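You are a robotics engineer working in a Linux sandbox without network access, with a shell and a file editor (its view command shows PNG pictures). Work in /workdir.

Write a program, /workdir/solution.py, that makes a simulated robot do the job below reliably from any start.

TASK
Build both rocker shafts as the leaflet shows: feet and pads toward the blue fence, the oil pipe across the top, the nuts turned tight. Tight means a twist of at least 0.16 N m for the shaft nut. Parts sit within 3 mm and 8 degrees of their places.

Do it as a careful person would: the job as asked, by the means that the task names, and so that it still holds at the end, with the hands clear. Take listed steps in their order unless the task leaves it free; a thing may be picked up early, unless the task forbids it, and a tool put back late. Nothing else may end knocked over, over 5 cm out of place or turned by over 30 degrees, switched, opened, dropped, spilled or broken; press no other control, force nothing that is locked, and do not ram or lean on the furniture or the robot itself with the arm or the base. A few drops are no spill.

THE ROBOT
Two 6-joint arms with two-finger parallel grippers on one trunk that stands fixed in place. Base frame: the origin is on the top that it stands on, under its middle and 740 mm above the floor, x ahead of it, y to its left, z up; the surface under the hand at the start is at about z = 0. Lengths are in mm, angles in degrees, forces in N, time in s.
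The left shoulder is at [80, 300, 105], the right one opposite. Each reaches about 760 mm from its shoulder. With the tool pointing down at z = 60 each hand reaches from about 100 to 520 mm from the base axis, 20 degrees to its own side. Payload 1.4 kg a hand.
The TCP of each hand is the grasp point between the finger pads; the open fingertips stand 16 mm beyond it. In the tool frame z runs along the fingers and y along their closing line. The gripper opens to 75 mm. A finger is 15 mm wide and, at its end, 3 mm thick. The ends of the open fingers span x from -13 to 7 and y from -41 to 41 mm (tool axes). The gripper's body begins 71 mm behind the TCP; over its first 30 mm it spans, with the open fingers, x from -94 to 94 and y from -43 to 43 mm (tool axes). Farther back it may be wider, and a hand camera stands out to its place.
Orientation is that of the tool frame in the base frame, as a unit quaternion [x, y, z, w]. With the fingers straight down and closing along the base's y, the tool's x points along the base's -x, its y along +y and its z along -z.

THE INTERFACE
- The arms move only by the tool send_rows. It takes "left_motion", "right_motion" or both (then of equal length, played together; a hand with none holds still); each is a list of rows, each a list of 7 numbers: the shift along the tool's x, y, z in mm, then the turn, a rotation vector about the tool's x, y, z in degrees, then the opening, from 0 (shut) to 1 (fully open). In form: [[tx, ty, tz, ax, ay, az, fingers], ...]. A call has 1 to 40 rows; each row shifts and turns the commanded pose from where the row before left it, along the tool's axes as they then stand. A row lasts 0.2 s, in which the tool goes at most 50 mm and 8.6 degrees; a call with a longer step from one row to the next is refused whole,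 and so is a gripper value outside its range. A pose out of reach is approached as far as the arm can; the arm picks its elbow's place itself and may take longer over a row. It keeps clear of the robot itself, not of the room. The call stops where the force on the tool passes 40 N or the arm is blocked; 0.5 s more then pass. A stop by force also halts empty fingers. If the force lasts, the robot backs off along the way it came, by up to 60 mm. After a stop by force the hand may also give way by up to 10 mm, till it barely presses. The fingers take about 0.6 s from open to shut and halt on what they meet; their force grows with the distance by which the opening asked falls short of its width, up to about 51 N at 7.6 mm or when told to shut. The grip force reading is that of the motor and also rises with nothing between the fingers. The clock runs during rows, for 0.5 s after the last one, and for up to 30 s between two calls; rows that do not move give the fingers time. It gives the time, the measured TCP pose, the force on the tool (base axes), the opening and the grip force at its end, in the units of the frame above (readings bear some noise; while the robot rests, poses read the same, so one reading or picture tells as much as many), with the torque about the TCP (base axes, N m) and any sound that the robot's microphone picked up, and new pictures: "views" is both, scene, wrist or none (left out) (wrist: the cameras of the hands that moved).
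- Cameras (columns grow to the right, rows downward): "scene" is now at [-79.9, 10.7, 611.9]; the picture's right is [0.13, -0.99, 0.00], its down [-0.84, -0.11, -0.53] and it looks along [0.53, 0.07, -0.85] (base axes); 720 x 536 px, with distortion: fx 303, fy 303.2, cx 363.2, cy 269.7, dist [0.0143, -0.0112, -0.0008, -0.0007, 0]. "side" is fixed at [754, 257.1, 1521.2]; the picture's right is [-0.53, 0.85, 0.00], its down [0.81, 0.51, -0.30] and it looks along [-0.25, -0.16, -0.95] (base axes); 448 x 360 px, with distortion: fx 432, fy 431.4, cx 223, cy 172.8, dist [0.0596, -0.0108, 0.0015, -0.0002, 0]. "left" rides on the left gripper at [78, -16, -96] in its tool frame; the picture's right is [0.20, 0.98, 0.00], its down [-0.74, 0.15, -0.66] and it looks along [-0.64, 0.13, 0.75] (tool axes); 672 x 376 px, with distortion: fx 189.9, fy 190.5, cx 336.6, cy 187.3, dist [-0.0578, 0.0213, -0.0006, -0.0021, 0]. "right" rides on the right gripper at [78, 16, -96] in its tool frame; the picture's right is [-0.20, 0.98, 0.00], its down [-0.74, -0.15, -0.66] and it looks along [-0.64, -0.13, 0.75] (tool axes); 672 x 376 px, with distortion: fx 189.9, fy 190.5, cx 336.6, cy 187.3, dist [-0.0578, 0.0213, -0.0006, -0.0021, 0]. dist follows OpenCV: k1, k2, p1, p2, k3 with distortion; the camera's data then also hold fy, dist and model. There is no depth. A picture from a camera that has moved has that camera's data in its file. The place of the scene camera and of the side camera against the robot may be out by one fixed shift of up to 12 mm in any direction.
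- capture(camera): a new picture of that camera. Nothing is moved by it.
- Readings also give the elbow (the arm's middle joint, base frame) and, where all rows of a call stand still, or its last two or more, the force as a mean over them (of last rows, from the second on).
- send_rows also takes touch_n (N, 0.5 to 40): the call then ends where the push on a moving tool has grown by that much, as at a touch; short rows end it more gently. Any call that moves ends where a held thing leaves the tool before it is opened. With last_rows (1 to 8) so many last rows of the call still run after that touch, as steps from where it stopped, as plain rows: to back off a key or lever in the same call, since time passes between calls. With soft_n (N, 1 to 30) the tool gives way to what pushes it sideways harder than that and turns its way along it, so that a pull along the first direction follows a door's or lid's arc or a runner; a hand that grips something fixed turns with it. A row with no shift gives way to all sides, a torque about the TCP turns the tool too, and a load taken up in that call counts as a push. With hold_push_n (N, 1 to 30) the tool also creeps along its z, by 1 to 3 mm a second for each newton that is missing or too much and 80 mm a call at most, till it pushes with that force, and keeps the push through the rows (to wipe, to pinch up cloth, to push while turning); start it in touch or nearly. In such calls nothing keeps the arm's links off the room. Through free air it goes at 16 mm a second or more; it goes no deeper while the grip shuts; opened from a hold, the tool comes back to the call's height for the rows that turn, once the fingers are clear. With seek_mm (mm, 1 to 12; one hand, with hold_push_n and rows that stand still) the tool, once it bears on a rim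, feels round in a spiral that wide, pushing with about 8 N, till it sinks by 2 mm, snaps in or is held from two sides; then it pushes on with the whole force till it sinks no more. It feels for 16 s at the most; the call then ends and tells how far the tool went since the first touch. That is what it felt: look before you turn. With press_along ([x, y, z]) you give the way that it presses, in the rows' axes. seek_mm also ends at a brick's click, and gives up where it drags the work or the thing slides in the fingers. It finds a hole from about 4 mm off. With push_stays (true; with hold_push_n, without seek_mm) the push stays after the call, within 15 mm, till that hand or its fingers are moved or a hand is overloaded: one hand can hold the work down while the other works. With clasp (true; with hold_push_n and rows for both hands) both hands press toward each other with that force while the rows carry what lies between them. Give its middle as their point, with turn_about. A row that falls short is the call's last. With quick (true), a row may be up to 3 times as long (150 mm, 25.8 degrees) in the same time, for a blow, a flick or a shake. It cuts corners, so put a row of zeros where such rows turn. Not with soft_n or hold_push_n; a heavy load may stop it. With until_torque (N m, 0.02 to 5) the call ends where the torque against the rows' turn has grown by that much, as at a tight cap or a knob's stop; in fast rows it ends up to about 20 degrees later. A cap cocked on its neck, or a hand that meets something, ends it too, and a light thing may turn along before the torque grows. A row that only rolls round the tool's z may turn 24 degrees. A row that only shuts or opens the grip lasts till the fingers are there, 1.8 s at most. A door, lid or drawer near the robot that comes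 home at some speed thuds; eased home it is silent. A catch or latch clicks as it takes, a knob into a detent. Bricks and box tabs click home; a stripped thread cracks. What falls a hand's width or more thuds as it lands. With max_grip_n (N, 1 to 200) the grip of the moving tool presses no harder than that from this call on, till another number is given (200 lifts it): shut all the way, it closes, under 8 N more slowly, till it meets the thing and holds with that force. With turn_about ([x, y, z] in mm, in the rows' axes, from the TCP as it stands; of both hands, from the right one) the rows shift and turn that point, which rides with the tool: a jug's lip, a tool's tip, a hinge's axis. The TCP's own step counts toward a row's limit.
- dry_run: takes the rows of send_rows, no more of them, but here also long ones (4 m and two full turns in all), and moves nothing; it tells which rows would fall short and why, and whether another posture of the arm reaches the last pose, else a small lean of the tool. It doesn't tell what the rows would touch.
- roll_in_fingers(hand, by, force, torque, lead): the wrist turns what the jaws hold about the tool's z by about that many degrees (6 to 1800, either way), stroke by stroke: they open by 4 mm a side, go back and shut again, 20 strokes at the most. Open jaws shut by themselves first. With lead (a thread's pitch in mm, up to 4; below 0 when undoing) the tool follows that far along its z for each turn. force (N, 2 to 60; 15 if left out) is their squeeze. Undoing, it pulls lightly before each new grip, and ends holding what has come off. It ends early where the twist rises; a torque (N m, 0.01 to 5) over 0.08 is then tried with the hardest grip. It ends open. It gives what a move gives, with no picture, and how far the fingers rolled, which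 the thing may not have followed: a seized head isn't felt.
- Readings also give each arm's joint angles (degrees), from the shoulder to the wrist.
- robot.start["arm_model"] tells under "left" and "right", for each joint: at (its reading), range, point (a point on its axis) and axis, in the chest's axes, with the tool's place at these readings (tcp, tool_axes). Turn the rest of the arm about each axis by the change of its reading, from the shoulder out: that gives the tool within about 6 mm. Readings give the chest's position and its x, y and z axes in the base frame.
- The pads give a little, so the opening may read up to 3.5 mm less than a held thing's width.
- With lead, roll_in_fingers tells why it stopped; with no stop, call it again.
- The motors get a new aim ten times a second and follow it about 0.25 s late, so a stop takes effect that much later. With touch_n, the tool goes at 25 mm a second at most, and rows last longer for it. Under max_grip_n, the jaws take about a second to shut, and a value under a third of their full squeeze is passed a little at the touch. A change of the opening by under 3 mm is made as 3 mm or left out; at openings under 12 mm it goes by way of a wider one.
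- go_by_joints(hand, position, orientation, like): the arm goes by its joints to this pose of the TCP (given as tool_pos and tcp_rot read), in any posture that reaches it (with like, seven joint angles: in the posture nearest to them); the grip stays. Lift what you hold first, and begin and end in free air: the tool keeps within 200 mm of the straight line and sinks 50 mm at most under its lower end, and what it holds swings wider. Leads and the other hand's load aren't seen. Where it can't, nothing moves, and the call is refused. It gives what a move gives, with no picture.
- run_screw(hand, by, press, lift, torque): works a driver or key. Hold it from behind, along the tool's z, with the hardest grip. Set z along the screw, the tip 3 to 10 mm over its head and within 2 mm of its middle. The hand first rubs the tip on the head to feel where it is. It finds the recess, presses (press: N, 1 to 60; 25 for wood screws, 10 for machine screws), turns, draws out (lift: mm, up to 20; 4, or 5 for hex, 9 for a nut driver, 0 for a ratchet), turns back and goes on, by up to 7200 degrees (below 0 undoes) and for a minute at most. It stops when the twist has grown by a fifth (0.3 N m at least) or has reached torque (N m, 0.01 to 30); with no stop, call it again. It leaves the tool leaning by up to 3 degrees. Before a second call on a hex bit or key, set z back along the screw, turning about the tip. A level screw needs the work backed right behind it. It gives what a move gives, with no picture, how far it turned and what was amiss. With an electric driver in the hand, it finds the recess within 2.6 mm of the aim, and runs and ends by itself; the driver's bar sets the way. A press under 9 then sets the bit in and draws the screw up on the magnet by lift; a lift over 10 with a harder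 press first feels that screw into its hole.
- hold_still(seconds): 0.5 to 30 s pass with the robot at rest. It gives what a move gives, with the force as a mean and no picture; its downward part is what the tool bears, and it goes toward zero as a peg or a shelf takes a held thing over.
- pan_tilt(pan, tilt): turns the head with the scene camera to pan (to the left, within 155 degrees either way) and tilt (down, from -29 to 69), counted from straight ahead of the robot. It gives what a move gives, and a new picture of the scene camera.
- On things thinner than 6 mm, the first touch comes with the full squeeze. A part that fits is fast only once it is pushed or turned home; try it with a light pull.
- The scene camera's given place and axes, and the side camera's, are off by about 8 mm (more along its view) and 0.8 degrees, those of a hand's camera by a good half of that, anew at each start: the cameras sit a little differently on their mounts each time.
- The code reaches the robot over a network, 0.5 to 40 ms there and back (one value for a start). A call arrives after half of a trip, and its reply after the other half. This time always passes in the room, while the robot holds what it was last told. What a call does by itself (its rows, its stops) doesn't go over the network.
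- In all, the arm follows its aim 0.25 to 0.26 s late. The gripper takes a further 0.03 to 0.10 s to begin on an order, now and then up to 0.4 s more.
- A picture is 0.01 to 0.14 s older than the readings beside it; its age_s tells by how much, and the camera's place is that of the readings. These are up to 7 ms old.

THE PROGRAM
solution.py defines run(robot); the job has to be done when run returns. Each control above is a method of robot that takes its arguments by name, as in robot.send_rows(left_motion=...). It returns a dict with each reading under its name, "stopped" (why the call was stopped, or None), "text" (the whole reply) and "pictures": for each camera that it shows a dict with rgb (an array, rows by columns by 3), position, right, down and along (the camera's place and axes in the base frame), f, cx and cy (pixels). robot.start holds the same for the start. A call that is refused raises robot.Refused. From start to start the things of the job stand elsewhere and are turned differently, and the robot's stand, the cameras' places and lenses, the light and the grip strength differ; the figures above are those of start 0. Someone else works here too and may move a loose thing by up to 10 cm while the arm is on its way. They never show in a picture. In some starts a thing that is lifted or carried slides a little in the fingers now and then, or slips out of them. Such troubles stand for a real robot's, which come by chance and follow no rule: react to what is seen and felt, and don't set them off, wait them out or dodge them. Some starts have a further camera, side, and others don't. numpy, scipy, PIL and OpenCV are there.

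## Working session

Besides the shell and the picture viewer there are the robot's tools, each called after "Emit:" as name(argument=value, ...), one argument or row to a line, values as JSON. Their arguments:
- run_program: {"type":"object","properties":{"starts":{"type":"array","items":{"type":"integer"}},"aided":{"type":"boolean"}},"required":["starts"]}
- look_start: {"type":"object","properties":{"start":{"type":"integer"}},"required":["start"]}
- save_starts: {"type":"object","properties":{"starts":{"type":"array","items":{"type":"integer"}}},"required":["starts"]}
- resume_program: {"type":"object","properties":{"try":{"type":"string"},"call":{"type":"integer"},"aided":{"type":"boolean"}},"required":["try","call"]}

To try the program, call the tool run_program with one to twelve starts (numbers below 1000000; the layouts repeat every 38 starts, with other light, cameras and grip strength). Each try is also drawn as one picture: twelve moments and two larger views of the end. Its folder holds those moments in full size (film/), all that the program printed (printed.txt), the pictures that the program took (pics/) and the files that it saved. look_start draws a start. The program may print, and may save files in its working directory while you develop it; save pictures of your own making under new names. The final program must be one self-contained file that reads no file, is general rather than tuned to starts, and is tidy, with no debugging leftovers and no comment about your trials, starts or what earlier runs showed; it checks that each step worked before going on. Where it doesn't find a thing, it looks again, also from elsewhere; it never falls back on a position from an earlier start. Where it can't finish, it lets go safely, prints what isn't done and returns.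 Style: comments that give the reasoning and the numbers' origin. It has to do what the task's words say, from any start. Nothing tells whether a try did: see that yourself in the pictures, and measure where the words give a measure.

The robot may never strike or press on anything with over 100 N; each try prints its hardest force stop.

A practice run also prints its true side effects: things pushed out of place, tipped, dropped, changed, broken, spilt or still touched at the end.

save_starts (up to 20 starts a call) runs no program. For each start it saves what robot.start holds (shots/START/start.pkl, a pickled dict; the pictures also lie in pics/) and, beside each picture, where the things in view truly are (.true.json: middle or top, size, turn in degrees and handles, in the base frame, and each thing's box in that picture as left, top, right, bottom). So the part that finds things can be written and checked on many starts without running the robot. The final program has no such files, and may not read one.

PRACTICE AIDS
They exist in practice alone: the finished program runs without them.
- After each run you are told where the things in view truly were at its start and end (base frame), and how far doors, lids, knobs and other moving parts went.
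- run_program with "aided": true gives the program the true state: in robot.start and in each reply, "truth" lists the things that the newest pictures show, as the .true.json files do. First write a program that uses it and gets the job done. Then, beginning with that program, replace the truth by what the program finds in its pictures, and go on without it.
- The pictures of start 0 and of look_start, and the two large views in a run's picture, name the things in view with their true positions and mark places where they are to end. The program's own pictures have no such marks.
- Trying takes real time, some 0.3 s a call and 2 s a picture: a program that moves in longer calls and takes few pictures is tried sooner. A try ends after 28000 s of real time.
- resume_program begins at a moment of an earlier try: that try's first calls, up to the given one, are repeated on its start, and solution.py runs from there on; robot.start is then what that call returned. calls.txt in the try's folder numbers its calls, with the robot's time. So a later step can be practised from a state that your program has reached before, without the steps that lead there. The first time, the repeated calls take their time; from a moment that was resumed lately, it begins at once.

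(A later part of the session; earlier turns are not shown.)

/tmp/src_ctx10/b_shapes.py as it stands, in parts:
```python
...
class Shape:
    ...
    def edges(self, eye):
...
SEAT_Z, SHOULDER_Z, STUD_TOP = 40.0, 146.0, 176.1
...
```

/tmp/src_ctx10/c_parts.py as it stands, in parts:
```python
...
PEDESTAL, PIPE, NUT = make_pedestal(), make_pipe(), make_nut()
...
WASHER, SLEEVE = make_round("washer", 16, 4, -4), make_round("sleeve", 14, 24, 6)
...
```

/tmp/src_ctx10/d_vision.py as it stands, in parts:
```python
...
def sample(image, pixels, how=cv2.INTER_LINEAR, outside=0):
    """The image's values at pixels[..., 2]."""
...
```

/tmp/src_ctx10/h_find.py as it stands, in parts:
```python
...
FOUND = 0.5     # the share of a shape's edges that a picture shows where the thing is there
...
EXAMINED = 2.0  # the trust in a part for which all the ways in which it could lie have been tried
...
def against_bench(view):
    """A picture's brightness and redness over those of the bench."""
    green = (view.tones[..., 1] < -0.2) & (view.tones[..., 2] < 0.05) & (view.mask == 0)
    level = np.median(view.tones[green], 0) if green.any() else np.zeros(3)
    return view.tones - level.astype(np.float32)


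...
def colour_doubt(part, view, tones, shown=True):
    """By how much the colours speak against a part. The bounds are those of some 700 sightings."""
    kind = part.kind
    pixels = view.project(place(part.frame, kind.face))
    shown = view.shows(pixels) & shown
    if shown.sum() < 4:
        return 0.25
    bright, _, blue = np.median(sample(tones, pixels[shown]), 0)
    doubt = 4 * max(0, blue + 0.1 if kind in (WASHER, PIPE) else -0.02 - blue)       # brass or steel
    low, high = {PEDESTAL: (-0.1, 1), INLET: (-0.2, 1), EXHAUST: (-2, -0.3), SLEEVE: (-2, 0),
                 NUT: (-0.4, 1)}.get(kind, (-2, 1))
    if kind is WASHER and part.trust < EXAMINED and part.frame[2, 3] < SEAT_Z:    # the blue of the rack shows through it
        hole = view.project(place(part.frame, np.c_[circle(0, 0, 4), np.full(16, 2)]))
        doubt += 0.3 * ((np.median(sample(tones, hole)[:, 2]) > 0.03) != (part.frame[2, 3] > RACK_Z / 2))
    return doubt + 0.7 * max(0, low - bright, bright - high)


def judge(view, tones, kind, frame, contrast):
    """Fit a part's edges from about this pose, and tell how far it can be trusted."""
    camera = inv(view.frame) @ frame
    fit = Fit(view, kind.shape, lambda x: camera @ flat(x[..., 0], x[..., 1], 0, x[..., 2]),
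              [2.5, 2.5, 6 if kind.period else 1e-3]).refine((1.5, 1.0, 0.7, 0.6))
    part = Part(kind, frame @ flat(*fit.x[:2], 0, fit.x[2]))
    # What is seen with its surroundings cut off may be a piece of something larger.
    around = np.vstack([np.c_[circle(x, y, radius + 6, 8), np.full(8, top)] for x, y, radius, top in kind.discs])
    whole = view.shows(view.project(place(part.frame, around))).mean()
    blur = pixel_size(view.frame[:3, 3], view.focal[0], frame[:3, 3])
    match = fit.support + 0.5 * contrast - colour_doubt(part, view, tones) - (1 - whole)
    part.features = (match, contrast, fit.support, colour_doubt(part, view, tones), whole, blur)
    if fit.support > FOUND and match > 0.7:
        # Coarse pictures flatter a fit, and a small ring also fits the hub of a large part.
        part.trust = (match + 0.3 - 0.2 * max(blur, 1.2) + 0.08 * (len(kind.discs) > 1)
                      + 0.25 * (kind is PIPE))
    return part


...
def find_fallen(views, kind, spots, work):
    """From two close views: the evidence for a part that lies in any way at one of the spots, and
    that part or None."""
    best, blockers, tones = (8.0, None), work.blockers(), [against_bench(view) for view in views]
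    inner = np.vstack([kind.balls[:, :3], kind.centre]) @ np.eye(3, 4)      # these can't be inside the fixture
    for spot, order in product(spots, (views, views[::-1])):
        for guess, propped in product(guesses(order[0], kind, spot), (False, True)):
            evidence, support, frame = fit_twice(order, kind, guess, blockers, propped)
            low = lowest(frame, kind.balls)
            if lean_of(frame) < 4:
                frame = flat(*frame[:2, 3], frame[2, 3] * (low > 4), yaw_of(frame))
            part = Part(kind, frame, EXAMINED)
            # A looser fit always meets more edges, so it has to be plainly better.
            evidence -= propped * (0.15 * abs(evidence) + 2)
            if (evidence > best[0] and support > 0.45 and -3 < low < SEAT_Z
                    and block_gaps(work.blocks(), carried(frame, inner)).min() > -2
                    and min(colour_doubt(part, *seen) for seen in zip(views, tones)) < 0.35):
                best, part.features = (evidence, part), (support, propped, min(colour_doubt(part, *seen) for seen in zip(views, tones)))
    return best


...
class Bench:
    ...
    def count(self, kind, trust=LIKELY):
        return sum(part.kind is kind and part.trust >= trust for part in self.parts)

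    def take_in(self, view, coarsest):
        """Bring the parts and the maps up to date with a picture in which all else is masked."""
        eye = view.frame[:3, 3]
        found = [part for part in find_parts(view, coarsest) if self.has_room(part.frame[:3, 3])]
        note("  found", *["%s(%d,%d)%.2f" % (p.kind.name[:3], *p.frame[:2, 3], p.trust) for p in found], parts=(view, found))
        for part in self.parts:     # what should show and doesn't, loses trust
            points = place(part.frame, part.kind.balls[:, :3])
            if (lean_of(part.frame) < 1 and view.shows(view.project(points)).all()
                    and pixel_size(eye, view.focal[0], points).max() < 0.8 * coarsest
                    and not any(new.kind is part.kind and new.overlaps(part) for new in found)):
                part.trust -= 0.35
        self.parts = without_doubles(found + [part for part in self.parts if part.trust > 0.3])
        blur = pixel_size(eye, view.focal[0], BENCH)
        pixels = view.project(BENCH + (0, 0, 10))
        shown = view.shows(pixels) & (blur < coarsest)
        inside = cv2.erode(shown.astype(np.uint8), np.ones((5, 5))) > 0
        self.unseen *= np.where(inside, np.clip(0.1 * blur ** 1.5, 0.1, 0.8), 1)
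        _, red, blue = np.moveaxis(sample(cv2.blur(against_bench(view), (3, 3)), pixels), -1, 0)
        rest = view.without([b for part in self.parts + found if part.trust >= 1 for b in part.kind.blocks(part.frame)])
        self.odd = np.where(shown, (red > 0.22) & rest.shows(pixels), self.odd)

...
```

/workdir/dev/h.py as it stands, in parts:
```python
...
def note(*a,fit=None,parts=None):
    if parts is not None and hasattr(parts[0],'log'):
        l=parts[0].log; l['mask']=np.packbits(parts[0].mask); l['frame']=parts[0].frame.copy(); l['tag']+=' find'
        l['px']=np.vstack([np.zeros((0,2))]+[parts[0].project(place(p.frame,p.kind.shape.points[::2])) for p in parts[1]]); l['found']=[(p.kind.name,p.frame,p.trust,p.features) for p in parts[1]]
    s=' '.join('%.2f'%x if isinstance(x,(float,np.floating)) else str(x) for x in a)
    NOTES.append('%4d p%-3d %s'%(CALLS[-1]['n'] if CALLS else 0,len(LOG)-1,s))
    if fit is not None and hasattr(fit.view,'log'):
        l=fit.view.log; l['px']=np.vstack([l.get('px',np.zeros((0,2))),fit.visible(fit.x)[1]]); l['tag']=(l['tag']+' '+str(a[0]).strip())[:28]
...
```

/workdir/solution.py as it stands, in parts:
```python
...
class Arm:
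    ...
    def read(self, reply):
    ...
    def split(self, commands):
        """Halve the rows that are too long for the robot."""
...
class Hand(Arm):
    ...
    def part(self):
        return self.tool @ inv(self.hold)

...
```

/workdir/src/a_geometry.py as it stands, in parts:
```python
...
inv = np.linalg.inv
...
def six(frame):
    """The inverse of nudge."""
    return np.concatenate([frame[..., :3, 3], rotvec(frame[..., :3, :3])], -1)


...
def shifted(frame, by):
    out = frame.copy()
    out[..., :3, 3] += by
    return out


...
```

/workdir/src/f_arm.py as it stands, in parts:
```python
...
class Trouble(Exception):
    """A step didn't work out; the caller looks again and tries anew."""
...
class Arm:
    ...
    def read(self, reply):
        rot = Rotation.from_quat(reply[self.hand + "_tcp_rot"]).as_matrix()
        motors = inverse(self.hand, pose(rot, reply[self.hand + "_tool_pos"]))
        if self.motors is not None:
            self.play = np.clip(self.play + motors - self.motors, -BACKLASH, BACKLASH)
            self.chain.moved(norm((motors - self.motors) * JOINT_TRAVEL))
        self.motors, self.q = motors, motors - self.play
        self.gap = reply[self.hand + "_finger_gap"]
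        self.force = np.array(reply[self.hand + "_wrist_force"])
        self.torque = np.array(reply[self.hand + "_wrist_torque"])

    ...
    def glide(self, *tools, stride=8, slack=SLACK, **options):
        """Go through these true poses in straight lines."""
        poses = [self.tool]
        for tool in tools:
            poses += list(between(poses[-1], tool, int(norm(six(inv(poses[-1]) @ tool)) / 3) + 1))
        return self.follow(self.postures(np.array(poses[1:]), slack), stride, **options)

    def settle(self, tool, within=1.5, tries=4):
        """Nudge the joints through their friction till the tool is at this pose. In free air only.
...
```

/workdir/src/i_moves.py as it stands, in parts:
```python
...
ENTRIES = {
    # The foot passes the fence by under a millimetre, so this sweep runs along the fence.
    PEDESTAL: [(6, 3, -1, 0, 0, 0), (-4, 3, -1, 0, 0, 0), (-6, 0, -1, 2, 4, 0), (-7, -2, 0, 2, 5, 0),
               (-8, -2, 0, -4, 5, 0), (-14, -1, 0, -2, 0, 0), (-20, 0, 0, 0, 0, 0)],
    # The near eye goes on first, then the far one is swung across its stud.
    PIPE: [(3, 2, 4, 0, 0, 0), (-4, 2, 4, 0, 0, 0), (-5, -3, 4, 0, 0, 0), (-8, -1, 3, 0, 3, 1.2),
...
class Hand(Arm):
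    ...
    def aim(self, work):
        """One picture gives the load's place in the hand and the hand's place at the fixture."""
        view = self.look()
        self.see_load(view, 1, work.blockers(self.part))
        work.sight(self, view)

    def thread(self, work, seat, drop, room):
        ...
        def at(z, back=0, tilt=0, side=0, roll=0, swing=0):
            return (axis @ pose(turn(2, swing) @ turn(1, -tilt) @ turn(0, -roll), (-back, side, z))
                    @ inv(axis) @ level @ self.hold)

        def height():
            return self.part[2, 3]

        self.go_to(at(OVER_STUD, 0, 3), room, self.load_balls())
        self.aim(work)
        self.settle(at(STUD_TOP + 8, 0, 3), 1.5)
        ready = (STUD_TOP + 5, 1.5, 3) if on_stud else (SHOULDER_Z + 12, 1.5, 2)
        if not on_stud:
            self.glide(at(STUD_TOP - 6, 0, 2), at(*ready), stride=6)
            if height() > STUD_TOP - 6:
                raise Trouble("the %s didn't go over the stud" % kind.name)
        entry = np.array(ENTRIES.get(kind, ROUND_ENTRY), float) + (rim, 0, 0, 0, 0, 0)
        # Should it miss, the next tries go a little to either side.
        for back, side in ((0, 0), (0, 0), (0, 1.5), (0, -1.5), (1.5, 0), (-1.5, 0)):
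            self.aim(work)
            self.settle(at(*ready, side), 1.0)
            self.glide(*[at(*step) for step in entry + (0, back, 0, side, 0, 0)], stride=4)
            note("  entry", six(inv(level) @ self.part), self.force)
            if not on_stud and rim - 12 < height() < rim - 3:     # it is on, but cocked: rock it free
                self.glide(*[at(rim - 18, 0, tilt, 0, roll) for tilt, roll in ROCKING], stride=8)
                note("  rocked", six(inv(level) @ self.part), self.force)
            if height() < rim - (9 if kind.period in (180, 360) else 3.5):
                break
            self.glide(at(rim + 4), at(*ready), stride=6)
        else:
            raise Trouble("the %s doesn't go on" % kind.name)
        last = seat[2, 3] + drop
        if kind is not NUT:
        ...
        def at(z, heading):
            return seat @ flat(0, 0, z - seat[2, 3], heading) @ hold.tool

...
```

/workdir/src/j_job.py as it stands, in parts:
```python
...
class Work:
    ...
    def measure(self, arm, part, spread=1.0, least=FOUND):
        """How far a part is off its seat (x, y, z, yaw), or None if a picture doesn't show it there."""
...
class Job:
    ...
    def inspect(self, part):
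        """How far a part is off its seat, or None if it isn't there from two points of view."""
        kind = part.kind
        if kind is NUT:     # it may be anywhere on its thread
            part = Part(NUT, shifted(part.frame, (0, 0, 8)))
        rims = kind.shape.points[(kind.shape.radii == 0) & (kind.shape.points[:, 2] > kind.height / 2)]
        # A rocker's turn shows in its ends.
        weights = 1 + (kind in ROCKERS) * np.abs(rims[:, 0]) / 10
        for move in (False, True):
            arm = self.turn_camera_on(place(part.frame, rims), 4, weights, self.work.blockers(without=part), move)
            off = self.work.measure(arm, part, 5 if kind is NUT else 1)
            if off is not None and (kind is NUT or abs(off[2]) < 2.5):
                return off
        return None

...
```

View /workdir/v/m.png

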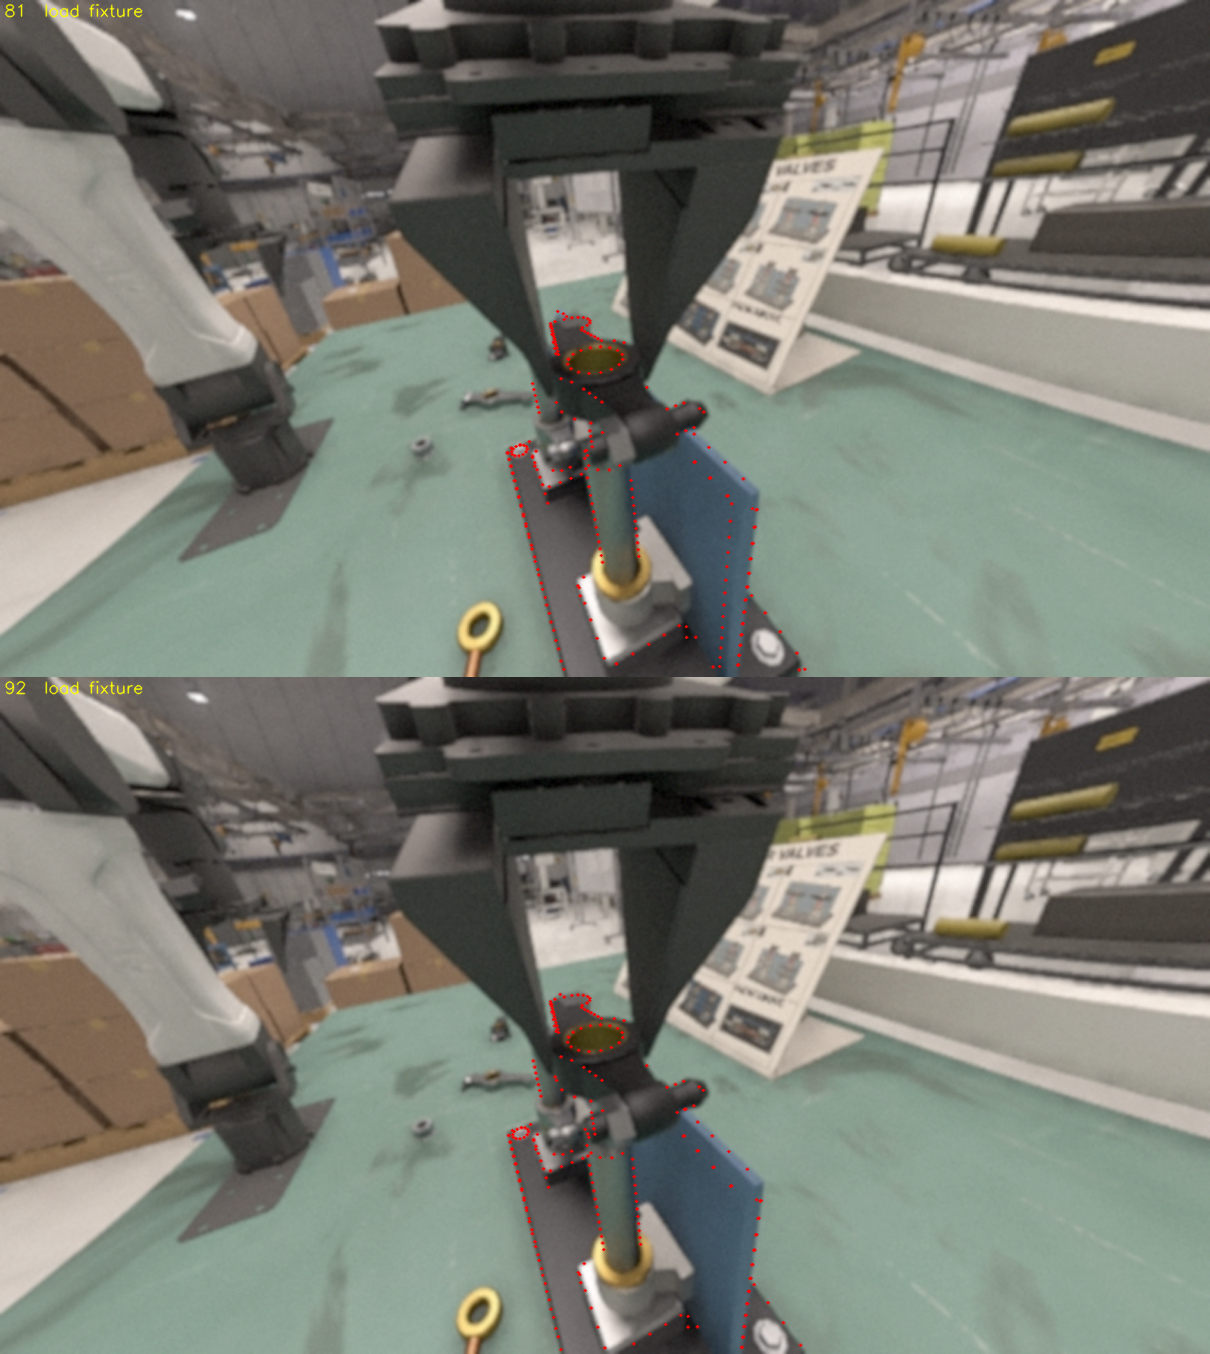

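```bash
cd /workdir/dev; ./px <<'EOF'
cut('src/i_moves.py','''        self.aim(work)
        self.settle(at(STUD_TOP + 8, 0, 3), 1.5)''','        entry = np.array(ENTRIES','''        self.aim(work)
        ready = (STUD_TOP + 5, 1.5, 3) if on_stud else (SHOULDER_Z + 12, 1.5, 2)
        lead = np.zeros(3)      # against a drift on the way down: the bore clears the stud by only 4 mm
        for _ in range(4):
            self.settle(shifted(at(STUD_TOP + 8, 0, 3), lead), 1.5)
            if on_stud:
                break
            self.glide(shifted(at(STUD_TOP - 6, 0, 2), lead), at(*ready), stride=6)
            if height() < STUD_TOP - 6:
                break
            note("  on stud", six(inv(level) @ self.part))
            lead += (level - self.part)[:3, 3] * (0.5, 0.5, 0)
            self.glide(shifted(at(STUD_TOP + 8, 0, 3), lead))
        else:
            raise Trouble("the %s didn't go over the stud" % kind.name)
''')
sub('src/j_job.py','''            off = self.work.measure(arm, part, 5 if kind is NUT else 1)
            if off is not None and (kind is NUT or abs(off[2]) < 2.5):
                return off''','''            # Deep in a stack, a part lies in the shade and shows fewer of its edges.
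            off = self.work.measure(arm, part, 5 if kind is NUT else 1, 0.4 if part in self.work.fitted else FOUND)
            # The pipe need only be well on its studs, as the nuts draw it down.
            if off is not None and (kind is NUT or abs(off[2]) < (4.5 if kind is PIPE else 2.5)):
                return off''')
EOF
cat ../src/b_shapes.py ../src/d_vision.py
```

```text
# ----------------------------------------------------------------------------
# Shapes: the edges that a camera can see of a thing, and the solids that hide edges.
# ----------------------------------------------------------------------------
def circle(x, y, radius, count=16):
    a = np.arange(count) * 2 * np.pi / count
    return np.c_[x + radius * np.cos(a), y + radius * np.sin(a)]


class Shape:
    """Edge points with their tangents. Where radii isn't 0 the point is on a round bar's axis."""

    def __init__(self):
        self.points, self.tangents, self.radii = np.zeros((0, 3)), np.zeros((0, 3)), np.zeros(0)
        self.solids = []

    def add(self, points, tangents, radius=0.0):
        self.points = np.vstack([self.points, points])
        self.tangents = np.vstack([self.tangents, np.broadcast_to(tangents, np.shape(points))])
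        self.radii = np.r_[self.radii, np.broadcast_to(radius, len(points))]

    def line(self, a, b, count, radius=0.0):
        a, b = np.array(a, float), np.array(b, float)
        self.add(a + (np.arange(count)[:, None] + 0.5) / count * (b - a), (b - a) / norm(b - a), radius)

    def arc(self, x, y, z, radius, count, start=0, end=360):
        a = np.radians(start + (np.arange(count) + 0.5) / count * (end - start))
        self.add(np.c_[x + radius * np.cos(a), y + radius * np.sin(a), z + 0 * a],
                 np.c_[-np.sin(a), np.cos(a), 0 * a])

    def rod(self, a, b, radius, count):
        """A round bar: its two outlines depend on where it is seen from."""
        for signed in {radius, -radius}:
            self.line(a, b, count, signed)

    def prism(self, outline, low, high):
        """An upright convex solid (outline counter-clockwise), kept as half spaces."""
        q = np.array(outline, float)
        side = np.roll(q, -1, 0) - q
        n = np.c_[side[:, 1], -side[:, 0]] / norm(side, axis=1)[:, None]
        self.solids.append(np.vstack([np.c_[n, 0 * n[:, 0], (n * q).sum(1)],
                                      [0, 0, 1, high], [0, 0, -1, -low]]))

    def box(self, x0, x1, y0, y1, z0, z1, bevel, counts, foot=False):
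        """A box. Of edges rounded by a bevel only the outline shows."""
        def corners(inset):
            return [(x0 + inset, y0 + inset), (x1 - inset, y0 + inset),
                    (x1 - inset, y1 - inset), (x0 + inset, y1 - inset)]

        self.prism(corners(0.2 * bevel), z0 + 0.2 * bevel, z1 - 0.2 * bevel)
        ends = corners(bevel)
        for i, (a, b) in enumerate(zip(ends, ends[1:] + ends[:1])):
            for z in (z1 - bevel, z0 + bevel)[:1 + foot]:
                self.rod((*a, z), (*b, z), bevel, counts[i % 2])
            self.rod((*a, z0 + bevel), (*a, z1 - bevel), bevel, counts[2])

    def edges(self, eye):
        toward = eye - self.points
        toward -= self.tangents * (toward * self.tangents).sum(1, keepdims=True)
        far = norm(toward, axis=1, keepdims=True) + 1e-9
        radii = self.radii[:, None]
        near = np.minimum(np.abs(radii) / far, 1.0)
        return self.points + (np.abs(radii) * near * toward + radii * np.sqrt(1 - near ** 2)
                              * np.cross(self.tangents, toward)) / far, self.tangents

    def hides(self, eye, points, shrink=0.4):
        """Which of the points lie behind one of the solids."""
        hidden = np.zeros(len(points), bool)
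        for planes in self.solids:
            room = planes[:, 3] - shrink - planes[:, :3] @ eye
            rate = (points - eye) @ planes[:, :3].T
            t = room / np.where(np.abs(rate) < 1e-9, 1e-9, rate)
            enter = np.where(rate <= -1e-9, t, -np.inf).max(1)
            leave = np.where(rate > -1e-9, t, np.inf).min(1)
            hidden |= (enter < leave) & (enter < 1) & (leave > 0)
        return hidden


def in_sight(eye, points, blockers, shrink=0.4):
    """Which points none of the blockers, (shape, pose) pairs, hides."""
    shown = np.ones(len(points), bool)
    for shape, frame in blockers:
        back = inv(frame)
        shown &= ~shape.hides(place(back, eye[None])[0], place(back, points), shrink)
    return shown


# The fixture, measured from hand camera pictures. Its origin is on the bench midway between the
# shafts; x runs along the fence from the IN shaft to the EX shaft, y toward the fence.
SHAFT_X = (-65.0, 65.0)
PLATE = (-135.1, 124.9, -44.4, 75.2, 2.1, 11.7)     # x0, x1, y0, y1, z0, z1; between its bevels
FENCE = (-129.8, 115.7, 30.1, 38.9, 12.0, 151.1)
BLOCK = (-24.2, 24.2, -22.8, 24.5, 12.0, 34.1)      # under each shaft
BOLT_X, BOLT_Y = (-122.0, 112.0), (-32.1, 63.0)
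SEAT_Z, SHOULDER_Z, STUD_TOP = 40.0, 146.0, 176.1
SHAFT_RADIUS, STUD_RADIUS = 9.8, 5.37


def fixture_shape(stacks=(SEAT_Z, SEAT_Z)):
    """stacks: how high the two shafts are covered by parts."""
    shape = Shape()
    shape.box(*PLATE, 0, (24, 12, 1), foot=True)
    shape.box(*FENCE, 4.2, (24, 1, 14))
    shape.line((FENCE[0] + 3, FENCE[2], 14.2), (FENCE[1] - 3, FENCE[2], 14.2), 16)
    for x in BOLT_X:                                # the washers of the front bolts
        shape.arc(x, BOLT_Y[0], 15.4, 8.25, 12)
    for x, stack in zip(SHAFT_X, stacks):
        shape.box(x + BLOCK[0], x + BLOCK[1], *BLOCK[2:], 0, (5, 5, 2))
        shape.arc(x, 0, 36.8, 15, 12)               # the foot of the boss that the parts sit on
        shape.prism(circle(x, 0, SHAFT_RADIUS), BLOCK[5], SHOULDER_Z)
        shape.prism(circle(x, 0, STUD_RADIUS), SHOULDER_Z, STUD_TOP)
        if stack < SHOULDER_Z - 12:
            shape.rod((x, 0, stack + 5), (x, 0, SHOULDER_Z - 3), SHAFT_RADIUS,
                      int((SHOULDER_Z - stack) / 6))
            shape.arc(x, 0, SHOULDER_Z, 9.45, 12)
        if stack < STUD_TOP - 12:
            shape.rod((x, 0, max(stack, SHOULDER_Z) + 4), (x, 0, STUD_TOP - 3), STUD_RADIUS, 8)
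            shape.arc(x, 0, STUD_TOP, 5.05, 8)
    return shape


# A finger's outline in the tool frame, measured from the hand cameras: at each z its thickness
# (on the flat face toward the camera, at x = 5.7) and the x of its curved back.
FINGER_Z = np.array([16.0, 8, 0, -10, -25, -40])
FINGER_THICK = np.array([3.0, 4.44, 5.88, 7.52, 13.53, 19.78])
FINGER_BACK = np.array([-2.0, -12.19, -20.21, -28.7, -41.73, -54.52])
FINGER_FACE = 5.7


def finger_outline(side, gap):
    outer = np.c_[FINGER_FACE + 0 * FINGER_Z, side * (gap / 2 + FINGER_THICK), FINGER_Z]
    inner = np.c_[FINGER_BACK, side * (gap / 2 + 0.051 * (16 - FINGER_Z)), FINGER_Z]
    return outer, inner


def finger_shape(gap):
    shape = Shape()
    for side in (-1, 1):
        outer, inner = finger_outline(side, gap)
        shape.line((FINGER_FACE, side * gap / 2, 16), outer[0], 3)
        for i in range(5):
            shape.line(outer[i], outer[i + 1], 4)
            if i:
                shape.line(inner[i], inner[i + 1], 4)
    return shape


# ----------------------------------------------------------------------------
# Pictures, and the fitting of shapes to their edges.
# ----------------------------------------------------------------------------
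class View:
    """A picture. frame is the camera's pose as read; mask marks where the robot is in the way."""

    def __init__(self, picture):
        self.rgb = np.ascontiguousarray(picture["rgb"])
        self.focal = np.array([picture["f"], picture.get("fy", picture["f"])], float)
        self.centre = np.array([picture["cx"], picture["cy"]]) - 0.5   # from the first pixel's middle
        self.dist = np.array(picture.get("dist", np.zeros(5)), float)
        u, _, v = np.linalg.svd(np.array([picture[k] for k in ("right", "down", "along")]).T)
        self.frame = pose(u @ v, picture["position"])
        self.mask = np.ones(self.rgb.shape[:2], np.uint8)
        self.mask[2:-2, 2:-2] = 0
        # Logarithms make edges independent of the light's strength and colour. The channels are
        # brightness, red against green and blue against green; 25 damps the grain in the dark.
        log = np.log(cv2.GaussianBlur(self.rgb.astype(np.float32), (0, 0), 0.6) + 25)
        self.tones = np.dstack([log.mean(2), 2 * (log[..., 0] - log[..., 1]),
                                1.5 * (log[..., 2] - log[..., 1])])
        self.slants = {}

    def pixels(self, points):
        """Where points of the camera's frame are in the picture."""
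        depth = np.maximum(points[..., 2], 1e-3)
        x, y = points[..., 0] / depth, points[..., 1] / depth
        r = np.minimum(x * x + y * y, 6.0)
        k1, k2, p1, p2, k3 = self.dist
        gain = 1 + r * (k1 + r * (k2 + r * k3))
        bent = np.stack([x * gain + 2 * p1 * x * y + p2 * (r + 2 * x * x),
                         y * gain + p1 * (r + 2 * y * y) + 2 * p2 * x * y], -1)
        return np.clip(bent * self.focal + self.centre, -9000, 9000)

    def project(self, points):
        return self.pixels(place(inv(self.frame), points.reshape(-1, 3))).reshape(
            points.shape[:-1] + (2,))

    def on_level(self, pixels, z):
        """Where the rays through these pixels meet the height z."""
        matrix = np.array([[self.focal[0], 0, self.centre[0]],
                           [0, self.focal[1], self.centre[1]], [0, 0, 1]])
        plane = cv2.undistortPoints(np.array(pixels, float).reshape(-1, 1, 2), matrix, self.dist)
        rays = np.c_[plane.reshape(-1, 2), np.ones(len(plane))] @ self.frame[:3, :3].T
        eye = self.frame[:3, 3]
        return eye + rays * (z - eye[2]) / np.minimum(rays[:, 2:], -1e-3)

    def shows(self, pixels):
        return sample(self.mask, pixels, cv2.INTER_NEAREST, 1) == 0

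    def cover(self, points):
        """Mask the convex hull of points of the camera's frame."""
        points = points[points[:, 2] > 0.3 * norm(points, axis=1)]
        if len(points) > 2:
            hull = cv2.convexHull(np.round(self.pixels(points)).astype(np.int32))
            cv2.fillConvexPoly(self.mask, hull, 1)

    def cover_blocks(self, blocks):
        """Mask things that stand on the bench."""
        for x, y, cos, sin, half_x, half_y, radius, top in blocks:
            rim = circle(0, 0, radius + 1.5, 12)
            rim = (rim + np.sign(rim + 1e-6) * (half_x, half_y)) @ [[cos, sin], [-sin, cos]] + (x, y)
            self.cover(place(inv(self.frame), np.vstack(
                [np.c_[rim, np.full(12, z)] for z in np.linspace(0, top, 2 + int(top / 40))])))

    def without(self, blocks):
        """A copy in which these things are masked."""
        view = copy(self)
        view.mask = self.mask.copy()
        view.cover_blocks(blocks)
        return view

    def cover_balls(self, balls):
        corners = np.array(list(product((-0.7, 0.7), repeat=3)))
        for ball in balls:
            self.cover(place(inv(self.frame), ball[:3] + ball[3] * np.vstack([corners, np.eye(3), -np.eye(3)])))

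    def cover_gripper(self, mount, gap):
        to_camera = inv(mount)
        for side in (-1, 1):
            outer, inner = finger_outline(side, gap)
            y = side * gap / 2
            rim = np.vstack([[(6, y + side * 28, -75), (6, y + side * 28, -52)], outer[::-1],
                             [(FINGER_FACE, y, 16)], inner, [(-90, y, -68), (0, y, -75)]])
            rim = np.round(self.pixels(place(to_camera, rim))).astype(np.int32)
            cv2.fillPoly(self.mask, [rim], 1)
            cv2.polylines(self.mask, [rim], True, 1, 3)
        self.cover(place(to_camera, np.array(list(product(
            np.linspace(-94, 8, 8), np.linspace(-68, 68, 9), (-64, -95, -125))))))

    def slant(self, blur):
        """The edges' direction as a doubled angle, of length near 1 on any clear edge."""
        if blur not in self.slants:
            gx = cv2.Sobel(self.tones, -1, 1, 0, scale=1 / 8)
            gy = cv2.Sobel(self.tones, -1, 0, 1, scale=1 / 8)
            xx, yy, xy = (gx * gx).sum(2), (gy * gy).sum(2), (gx * gy).sum(2)
            field = np.dstack([xx - yy, 2 * xy]) / (xx + yy + 0.03 ** 2)[..., None]
            self.slants[blur] = cv2.GaussianBlur(field, (0, 0), blur)
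        return self.slants[blur]

    def steps(self, pixels, normals, reach):
        """The three strongest edges along each normal: their offsets (px) and strengths."""
        s = np.arange(-reach - 1, reach + 1.01, 0.5)
        line = pixels[:, None] + s[:, None] * normals[:, None]
        beside = (normals[:, ::-1] * [-1, 1])[:, None]
        profile = sum(sample(self.tones, line + k * beside) for k in (-1, 0, 1)) / 3
        rise = norm(profile[:, 2:] - profile[:, :-2], axis=2)
        a, b, c = rise[:, :-2], rise[:, 1:-1], rise[:, 2:]
        peaks = np.where((b > a) & (b >= c), b, 0)
        offsets = s[2:-2] + 0.5 * np.clip(0.5 * (a - c) / np.minimum(a - 2 * b + c, -1e-6), -0.5, 0.5)
        best = np.argsort(-peaks, 1)[:, :3]
        return np.take_along_axis(offsets, best, 1), np.take_along_axis(peaks, best, 1)


def sample(image, pixels, how=cv2.INTER_LINEAR, outside=0):
    """The image's values at pixels[..., 2]."""
    points = np.asarray(pixels, np.float32).reshape(-1, 2)
    rows = np.zeros((len(points) // 1024 + 1, 1024, 2), np.float32)   # remap wants a 2-D block
    rows.reshape(-1, 2)[:len(points)] = points
    values = cv2.remap(image, rows, None, how, borderValue=outside)
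    return values.reshape((-1,) + image.shape[2:])[:len(points)].reshape(
        np.shape(pixels)[:-1] + image.shape[2:])


class Fit:
    """Fits a shape's pose in the camera's frame, frame_of(x), to the edges of a view.

    x has the prior mean 0 and the given covariance. blockers are (shape, pose) pairs, in the
    shape's own frame, that may hide its edges.
    """

    def __init__(self, view, shape, frame_of, covariance, blockers=()):
        self.view, self.shape, self.frame_of, self.blockers = view, shape, frame_of, blockers
        self.prior = np.diag(np.square(covariance)) if np.ndim(covariance) == 1 else covariance
        self.x = np.zeros(len(self.prior))
        self.support, self.count, self.information = 0.0, 0, 0 * self.prior
        self.matches = (np.zeros((0, 2)), np.zeros(0))

    def visible(self, x):
        """The edge points in sight, their pixels and their normals in the picture."""
        frame = self.frame_of(x)
        eye = inv(frame)[:3, 3]
        points, tangents = self.shape.edges(eye)
        seen = place(frame, points)
        pixels = self.view.pixels(seen)
        keep = (seen[:, 2] > 15) & self.view.shows(pixels)
        points, tangents, pixels = points[keep], tangents[keep], pixels[keep]
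        keep = ~self.shape.hides(eye, points) & in_sight(eye, points, self.blockers, -0.7)
        run = self.view.pixels(place(frame, points + 0.1 * tangents)) - pixels
        run /= norm(run, axis=1)[:, None] + 1e-12
        return points[keep], pixels[keep], (run[:, ::-1] * [-1, 1])[keep]

    def search(self, rounds=((4, 3000, 1.2), (2.5, 1500, 0.5), (1.5, 1000, 0.2))):
        """Try poses drawn from the prior on blurred edges, ever closer round the best."""
        draw = np.random.default_rng(0)
        root = np.linalg.cholesky(self.prior)
        for blur, count, spread in rounds:
            points, _, normals = self.visible(self.x)
            if len(points) < 8:
                break
            points, normals = points[::len(points) // 150 + 1], normals[::len(points) // 150 + 1]
            doubled = np.c_[normals[:, 0] ** 2 - normals[:, 1] ** 2, 2 * normals.prod(1)]
            tries = self.x + spread * draw.normal(size=(count, len(self.x))) @ root.T
            tries[0] = self.x
            pixels = self.view.pixels(place(self.frame_of(tries), points))
            score = (sample(self.view.slant(blur), pixels) * doubled).sum(2).mean(1)
            self.x = tries[score.argmax()]
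        return self

    def refine(self, widths=(3, 2.2, 1.6, 1.2, 0.9, 0.7, 0.6, 0.6)):
        """Gauss-Newton steps; each point is drawn to the edges within a shrinking width (px)."""
        pull = inv(self.prior)
        for width in widths:
            points, pixels, normals = self.visible(self.x)
            self.count = len(points)
            if self.count < 8:
                self.support = 0.0
                break
            offsets, strengths = self.view.steps(pixels, normals, np.ceil(2.5 * width + 1))
            shares = np.minimum(strengths, 0.3) ** 2 * np.exp(-0.5 * (offsets / (1.5 * width)) ** 2)
            total = shares.sum(1)
            miss = (shares * offsets).sum(1) / (total + 1e-9)
            trust = total / (total + 0.008)
            moved = self.view.pixels(place(self.frame_of(self.x + 0.01 * np.eye(len(self.x))), points))
            slope = ((moved - pixels) * normals).sum(2).T / 0.01
            # Neighbouring points err alike, so each counts as if it were twice as far off.
            weights = trust / (2 * width) ** 2
            self.information = slope.T @ (slope * weights[:, None])
            self.x = self.x + np.linalg.solve(self.information + pull,
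                                              slope.T @ (weights * miss) - pull @ self.x)
            self.support, self.matches = trust.mean(), (pixels, trust)
        return self

    def evidence(self):
        """About how many pixels of edge the pose explains, less those that it wrongly expects."""
        pixels, trust = self.matches
        crowd = np.exp(-0.5 * (norm(pixels[:, None] - pixels, axis=2) / 1.2) ** 2).sum(1)
        return ((trust - 0.4) / crowd).sum()

    def covariance(self):
        return inv(self.information + inv(self.prior))


def nominal_mount(hand):
    """The hand camera's pose in the tool frame, as the readings have it."""
    s = -SIDE[hand]
    u, _, v = np.linalg.svd([[-0.2026 * s, -0.7388, -0.6427], [0.9793, -0.1527 * s, -0.133 * s],
                             [0, -0.6563, 0.7545]])
    return pose(u @ v, (78, 16.3 * s, -96.9))


def fit_mount(view, hand, gap):
    """Where the camera truly sits on the hand, from the outline of the open fingers."""
    nominal = nominal_mount(hand)
    fit = Fit(view, finger_shape(gap), lambda x: inv(nominal @ nudge(x)),
              [2.8, 2.8, 6, 0.25, 0.25, 0.25]).search().refine()
    return nominal @ nudge(fit.x), fit.support


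def colour_classes(view):
    """Masks of the bench's green, the fence's blue and what is dark."""
    bright, red, blue = np.moveaxis(cv2.GaussianBlur(view.tones, (0, 0), 1.0), -1, 0)
    greenish = (red < -0.2) & (blue < 0.05)
    level = [np.median(c[greenish]) if greenish.any() else 0 for c in (bright, red, blue)]
    is_blue = (blue - level[2] > 0.25) & (red - level[1] < 0.1)
    is_green = (np.abs(red - level[1]) < 0.2) & (np.abs(blue - level[2]) < 0.15)
    is_dark = (bright < level[0] - 0.35) & (red - level[1] > 0.2)
    return is_green, is_blue, is_dark


def find_fixture(view):
    """From a head camera picture: how well the fixture's edges are met, its pose, and the camera's error."""
    green, blue, dark = colour_classes(view)
    count, labels, stats, middles = cv2.connectedComponentsWithStats(blue.astype(np.uint8))
    # Probes: blue on the fence's face, dark on the plate before it, green round the plate.
    probes = [(blue, [(x, 31, z) for x in (-125, -110, -30, -10, 10, 30, 95, 111)
                      for z in (40, 70, 100, 125, 141)]),
              (dark, [(x, y, 10) for x in (-128, -105, -25, 0, 25, 105) for y in (-38, -15, 15)]),
              (green, [(x, -55, 0) for x in range(-130, 131, 26)]
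               + [(x, y, 0) for x in (-148, 138) for y in (-40, -15, 10)]
               + [(x, 36, 165) for x in range(-120, 111, 30)])]
    best = (0.0, None)
    for k in np.argsort(-stats[1:, cv2.CC_STAT_AREA])[:4] + 1:
        near = view.on_level([middles[k]], 80)[0]
        if stats[k, cv2.CC_STAT_AREA] < 150 or norm(near[:2]) > 1000:
            continue
        x, y, yaw = [g.ravel() for g in np.meshgrid(
            np.arange(-100, 101, 8.0), np.arange(-100, 101, 8.0), np.arange(-180, 1, 5.0))]
        frames = flat(near[0] + x, near[1] + y, 0, yaw)
        score = sum(sample(cv2.GaussianBlur(mask.astype(np.float32), (0, 0), 1.5),
                           view.project(place(frames, np.array(points, float)))).mean(1)
                    for mask, points in probes)
        if score.max() > best[0]:
            best = (score.max(), frames[score.argmax()])
    if best[0] < 1.5:
        return 0.0, None, None
    # Free: the fixture's x, y and yaw, and the camera's own error (8 mm, 0.8 degrees).
    fit = Fit(view, fixture_shape(), lambda x: inv(view.frame @ nudge(x[..., 3:])) @ best[1]
              @ flat(x[..., 0], x[..., 1], 0, x[..., 2]), [10, 10, 4, 5, 5, 9, 0.5, 0.5, 0.5])
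    fit.search(((2, 3000, 0.7), (1.2, 2000, 0.3))).refine((1.5, 1.2, 1, 0.8, 0.7, 0.6, 0.6))
    return fit.support, best[1] @ flat(*fit.x[:2], 0, fit.x[2]), nudge(fit.x[3:])
```

```bash
cd /workdir/dev; ./px <<'EOF'
sub('src/h_find.py','''    part.features = (match, contrast, fit.support, colour_doubt(part, view, tones), whole, blur)
''','''    part.features = (match, contrast, fit.support, colour_doubt(part, view, tones), whole, blur)   # dev
''')
sub('src/h_find.py','''                best, part.features = (evidence, part), (support, propped, min(colour_doubt(part, *seen) for seen in zip(views, tones)))
''','''                best = (evidence, part)
                part.features = (support, propped, min(colour_doubt(part, *seen) for seen in zip(views, tones)))   # dev
''')
EOF
cat > final.py <<'EOF'
"""Builds the clean program: the sources without their note() calls and '# dev' lines."""
import ast,glob,sys
text=''.join(open(f).read() for f in sorted(glob.glob('/workdir/src/[a-y]_*.py')))
lines=text.split('\n'); drop=set()
for n in ast.walk(ast.parse(text)):
    if isinstance(n,ast.Expr) and isinstance(n.value,ast.Call) and getattr(n.value.func,'id','')=='note':
        drop|=set(range(n.lineno-1,n.end_lineno))
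out='\n'.join(l for i,l in enumerate(lines) if i not in drop and not l.endswith('# dev'))
compile(out,'solution.py','exec')
open(sys.argv[1] if len(sys.argv)>1 else '/workdir/solution.py','w').write(out)
for i,l in enumerate(out.split('\n')):
    if len(l)>120: print('long',i+1,len(l),l.strip()[:80])
print(out.count('\n'),'lines')
EOF
python final.py /tmp/final.py; python -m pyflakes /tmp/final.py 2>&1 | head; python - <<'EOF'
import ast,re,collections
t=open('/tmp/final.py').read(); T=ast.parse(t)
words=collections.Counter(re.findall(r'[A-Za-z_]\w*',re.sub(r'#.*','',t)))
for n in ast.walk(T):
    if isinstance(n,(ast.FunctionDef,ast.ClassDef)) and words[n.name]<2: print('unused def',n.name)
    if isinstance(n,ast.FunctionDef):
        st={x.id for x in ast.walk(n) if isinstance(x,ast.Name) and isinstance(x.ctx,ast.Store)}|{a.arg for a in n.args.args}
        ld={x.id for x in ast.walk(n) if isinstance(x,ast.Name) and isinstance(x.ctx,ast.Load)}
        u=st-ld-{'_','self'}
        if u: print('unused var',n.name,u)
    if isinstance(n,ast.Attribute) and isinstance(n.ctx,ast.Store) and len(re.findall(r'\.%s\b'%n.attr,t))<2: print('unused attr',n.attr)
for n in T.body:
    if isinstance(n,ast.Assign):
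        for x in ast.walk(n):
            if isinstance(x,ast.Name) and isinstance(x.ctx,ast.Store) and words[x.id]<2: print('unused const',x.id)
EOF
```

```text
long 1633 121 if kind is WASHER and part.trust < EXAMINED and part.frame[2, 3] < SEAT_Z:    # 
2664 lines
python3.13: No module named pyflakes
unused var find_fixture {'labels', 'count'}
unused var take_in {'blue'}
unused attr force
```

```bash
cd /workdir/dev; ./px <<'EOF'
sub('src/h_find.py','''    if kind is WASHER and part.trust < EXAMINED and part.frame[2, 3] < SEAT_Z:    # the blue of the rack shows through it
''','''    if kind is WASHER and part.trust < EXAMINED and part.frame[2, 3] < SEAT_Z:
        # On the rack, and only there, blue shows through it.
''')
sub('src/h_find.py','''        _, red, blue = np.moveaxis(sample(cv2.blur(against_bench(view), (3, 3)), pixels), -1, 0)
        rest =''','''        red = sample(cv2.blur(against_bench(view), (3, 3)), pixels)[..., 1]
        rest =''')
sub('src/d_vision.py','count, labels, stats, middles = cv2','*_, stats, middles = cv2')
sub('src/f_arm.py','''_wrist_force"])
''','''_wrist_force"])   # dev
''')
EOF
grep -E "examine|TROUBLE|shift|SNAP|survey" ../runs/035_start178/notes.txt | cut -c1-230
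```

```text
  38 p16  survey [('ped', 3, 1, 4), ('inl', 1, 0, 2), ('exh', 1, 0, 2), ('nut', 4, 1, 2)]
  42 p17  survey [('ped', 3, 1, 4), ('inl', 2, 1, 2), ('exh', 2, 1, 2), ('nut', 2, 1, 2)]
  44 p18  survey [('ped', 4, 2, 4), ('inl', 2, 1, 2), ('exh', 2, 1, 2), ('nut', 2, 1, 2)]
  46 p19  survey [('ped', 4, 3, 4), ('inl', 2, 1, 2), ('exh', 2, 1, 2), ('nut', 2, 1, 2)]
  48 p20  survey [('ped', 4, 3, 4)]
  52 p21  survey []
  52 p21  SNAP 52 0 clock [155.4]
  79 p27  SNAP 79 1 clock [211.3]
 113 p33  SNAP 113 2 clock [269.4]
 137 p39  SNAP 137 3 clock [312.9]
 165 p45  SNAP 165 4 clock [362.0]
 191 p51  SNAP 191 5 clock [410.4]
 216 p57  SNAP 216 6 clock [452.8]
 224 p59  TROUBLE the left arm was stopped: stopped in row 9 (left hand): the held thing left the tool; the commanded pose is now the measured one
 246 p66  examine sleeve [ 135.4 -222.     0. ] 36.95 at [ 137.  -224.3    0. ] lean 0.00 yaw -105.00 [7.5 0.  0. ]
 246 p66    shift 8.52 left [ 137.  -224.3] lean 0.00 tool [ 0.2 -0.4 -0.9] at [-6.3 -0.6 27.9] skew [ -5.8 -21.7  35.8] gap 64.00 to [204.3  52.8   0. ] lean 0.00
 273 p70  examine sleeve [204.8  51.3   0. ] 34.78 at [206.9  54.8  -0. ] lean 0.00 yaw 150.01 [6.9 0.  0. ]
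 282 p72  TROUBLE the left arm was stopped: stopped in row 6 (left hand): the held thing left the tool; the commanded pose is now the measured one
 306 p79  examine sleeve [203.6  42.4   0. ] 37.21 at [210.3  51.4  -0. ] lean 0.00 yaw 165.02 [7. 0. 0.]
 334 p85  SNAP 334 7 clock [746.0]
 334 p85  survey [('sle', 1, 0, 1)]
 336 p86  survey [('sle', 1, 0, 1)]
 338 p87  survey [('sle', 1, 0, 1)]
 340 p88  survey [('sle', 1, 0, 1)]
 342 p89  survey [('sle', 1, 0, 1)]
 344 p90  survey [('sle', 1, 0, 1)]
 348 p91  survey [('sle', 1, 0, 1)]
 350 p92  survey [('sle', 1, 0, 1)]
 352 p93  survey [('sle', 1, 0, 1)]
 356 p94  survey [('sle', 1, 0, 1)]
 359 p95  survey [('sle', 1, 0, 1)]
 362 p96  survey [('sle', 1, 0, 1)]
 364 p97  survey [('sle', 1, 0, 1)]
 366 p98  survey [('sle', 0, 0, 1)]
 368 p99  TROUBLE no sleeve is in sight
 385 p104 survey [('sle', 1, 0, 1)]
 388 p105 survey [('sle', 1, 0, 1)]
 390 p106 survey [('sle', 1, 0, 1)]
 392 p107 survey [('sle', 1, 0, 1)]
 394 p108 survey [('sle', 1, 0, 1)]
 396 p109 survey [('sle', 1, 0, 1)]
 398 p110 survey [('sle', 1, 0, 1)]
 400 p111 survey [('sle', 1, 0, 1)]
 405 p112 survey [('sle', 1, 0, 1)]
 407 p113 survey [('sle', 1, 0, 1)]
 409 p114 survey [('sle', 1, 0, 1)]
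 411 p115 survey [('sle', 1, 0, 1)]
 415 p116 survey [('sle', 1, 0, 1)]
 417 p117 survey [('sle', 1, 0, 1)]
 423 p120 examine sleeve [213.1 -37.1   0. ] 13.31 at [214.2 -24.2  14.5] lean 89.88 yaw 164.19 [5.7 0.  0. ]
 423 p120   shift 15.31 right [214.2 -24.2] lean 89.88 tool [-0.6  0.5 -0.6] at [ -7.7 -13.   19.1] skew [-0.2 -0.4 -0.2] gap 40.00 to [ 326.  -129.2    2.9] lean 16.96
 444 p124 examine sleeve [ 330.7 -130.2    0. ] 34.78 at [ 333.2 -129.3   -0. ] lean 0.00 yaw 179.88 [6.1 0.  0. ]
 468 p130 SNAP 468 8 clock [1128.4]
 468 p130   shift 12.64 left [168.9 394. ] lean 0.00 tool [ 0.5 -0.  -0.9] at [26.5  0.8 17.5] skew [-1.7  0.   6.6] gap 53.00 to [276.3 427.1   0. ] lean 0.00
 487 p134 examine inlet rocker [271.  436.2   0. ] 71.59 at [277.3 429.9   0. ] lean 0.00 yaw -68.87 [8.1 0.  0. ]
 513 p140 SNAP 513 9 clock [1223.4]
 513 p140   shift 17.74 left [409.4 315.3] lean 0.00 tool [ 0.3 -0.  -1. ] at [ 2.7 -0.9 18.5] skew [-0.1  0.   0.4] gap 70.00 to [171.6  88.8   0. ] lean 0.00
 534 p144 examine exhaust rocker [170.4  89.9   0. ] 60.75 at [173.   85.8   0. ] lean 0.00 yaw -62.61 [7. 0. 0.]
 564 p150 SNAP 564 10 clock [1334.0]
 591 p156 SNAP 591 11 clock [1377.2]
 613 p162 SNAP 613 12 clock [1413.5]
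 613 p162   shift 20.32 right [ 166.2 -104.8] lean 0.00 tool [-0. -0. -1.] at [-0.  -0.3 21. ] skew [ 0. -0. -0.] gap 70.00 to [ 274.  -122.7    0. ] lean 0.00
 616 p163 TROUBLE the pedestal isn't where it was
 640 p170 examine pedestal [211.1 -56.7   0. ] 55.45 at [218.3 -65.7   0. ] lean 0.00 yaw -9.18 [7.2 0.  0. ]
 640 p170   shift 20.32 left [218.3 -65.7] lean 0.00 tool [-0.2  0.  -1. ] at [-0.   1.9 20.8] skew [ 0.  -0.  -0.1] gap 70.00 to [ 148.5 -125.6    0. ] lean 0.00
 661 p174 examine pedestal [ 142.1 -125.     0. ] 52.38 at [ 149.2 -124.3    0. ] lean 0.00 yaw 103.29 [6.8 0.  0. ]
 689 p180 SNAP 689 13 clock [1620.3]
 693 p182 examine pedestal [ 330.7 -251.5    0. ] 39.23 at [ 329.6 -250.6    0. ] lean 0.00 yaw 34.23 [6.6 0.  0. ]
 693 p182   shift 19.63 right [ 329.6 -250.6] lean 0.00 tool [-0.2  0.  -1. ] at [-0.   1.9 20.8] skew [ 0.  -0.  -0.1] gap 70.00 to [ 270.1 -150.5    0. ] lean 0.00
 703 p184 TROUBLE the right arm was stopped: stopped in row 9 (right hand): the held thing left the tool; the commanded pose is now the measured one
 720 p189 survey [('ped', 1, 0, 1)]
 724 p190 survey []
 727 p192 examine pedestal [ 347.6 -259.3    0. ] 58.50 at [ 348.5 -260.     0. ] lean 0.00 yaw 43.36 [7.1 0.  0. ]
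 727 p192   shift 19.60 right [ 348.5 -260. ] lean 0.00 tool [ 0.3  0.  -0.9] at [-0.1 -3.3 20.4] skew [-0.  -0.6  0.5] gap 54.00 to [ 270.1 -150.5    0. ] lean 0.00
 745 p196 examine pedestal [ 276.6 -155.4    0. ] 60.73 at [ 272.4 -150.5    0. ] lean 0.00 yaw -137.73 [7.6 0.  0. ]
 774 p202 SNAP 774 14 clock [1850.5]
 795 p208 SNAP 795 15 clock [1886.8]
 802 p212 SNAP 802 15 clock [1899.4]
 942 p225 SNAP 942 16 clock [2194.4]
1095 p238 SNAP 1095 17 clock [2527.7]
```

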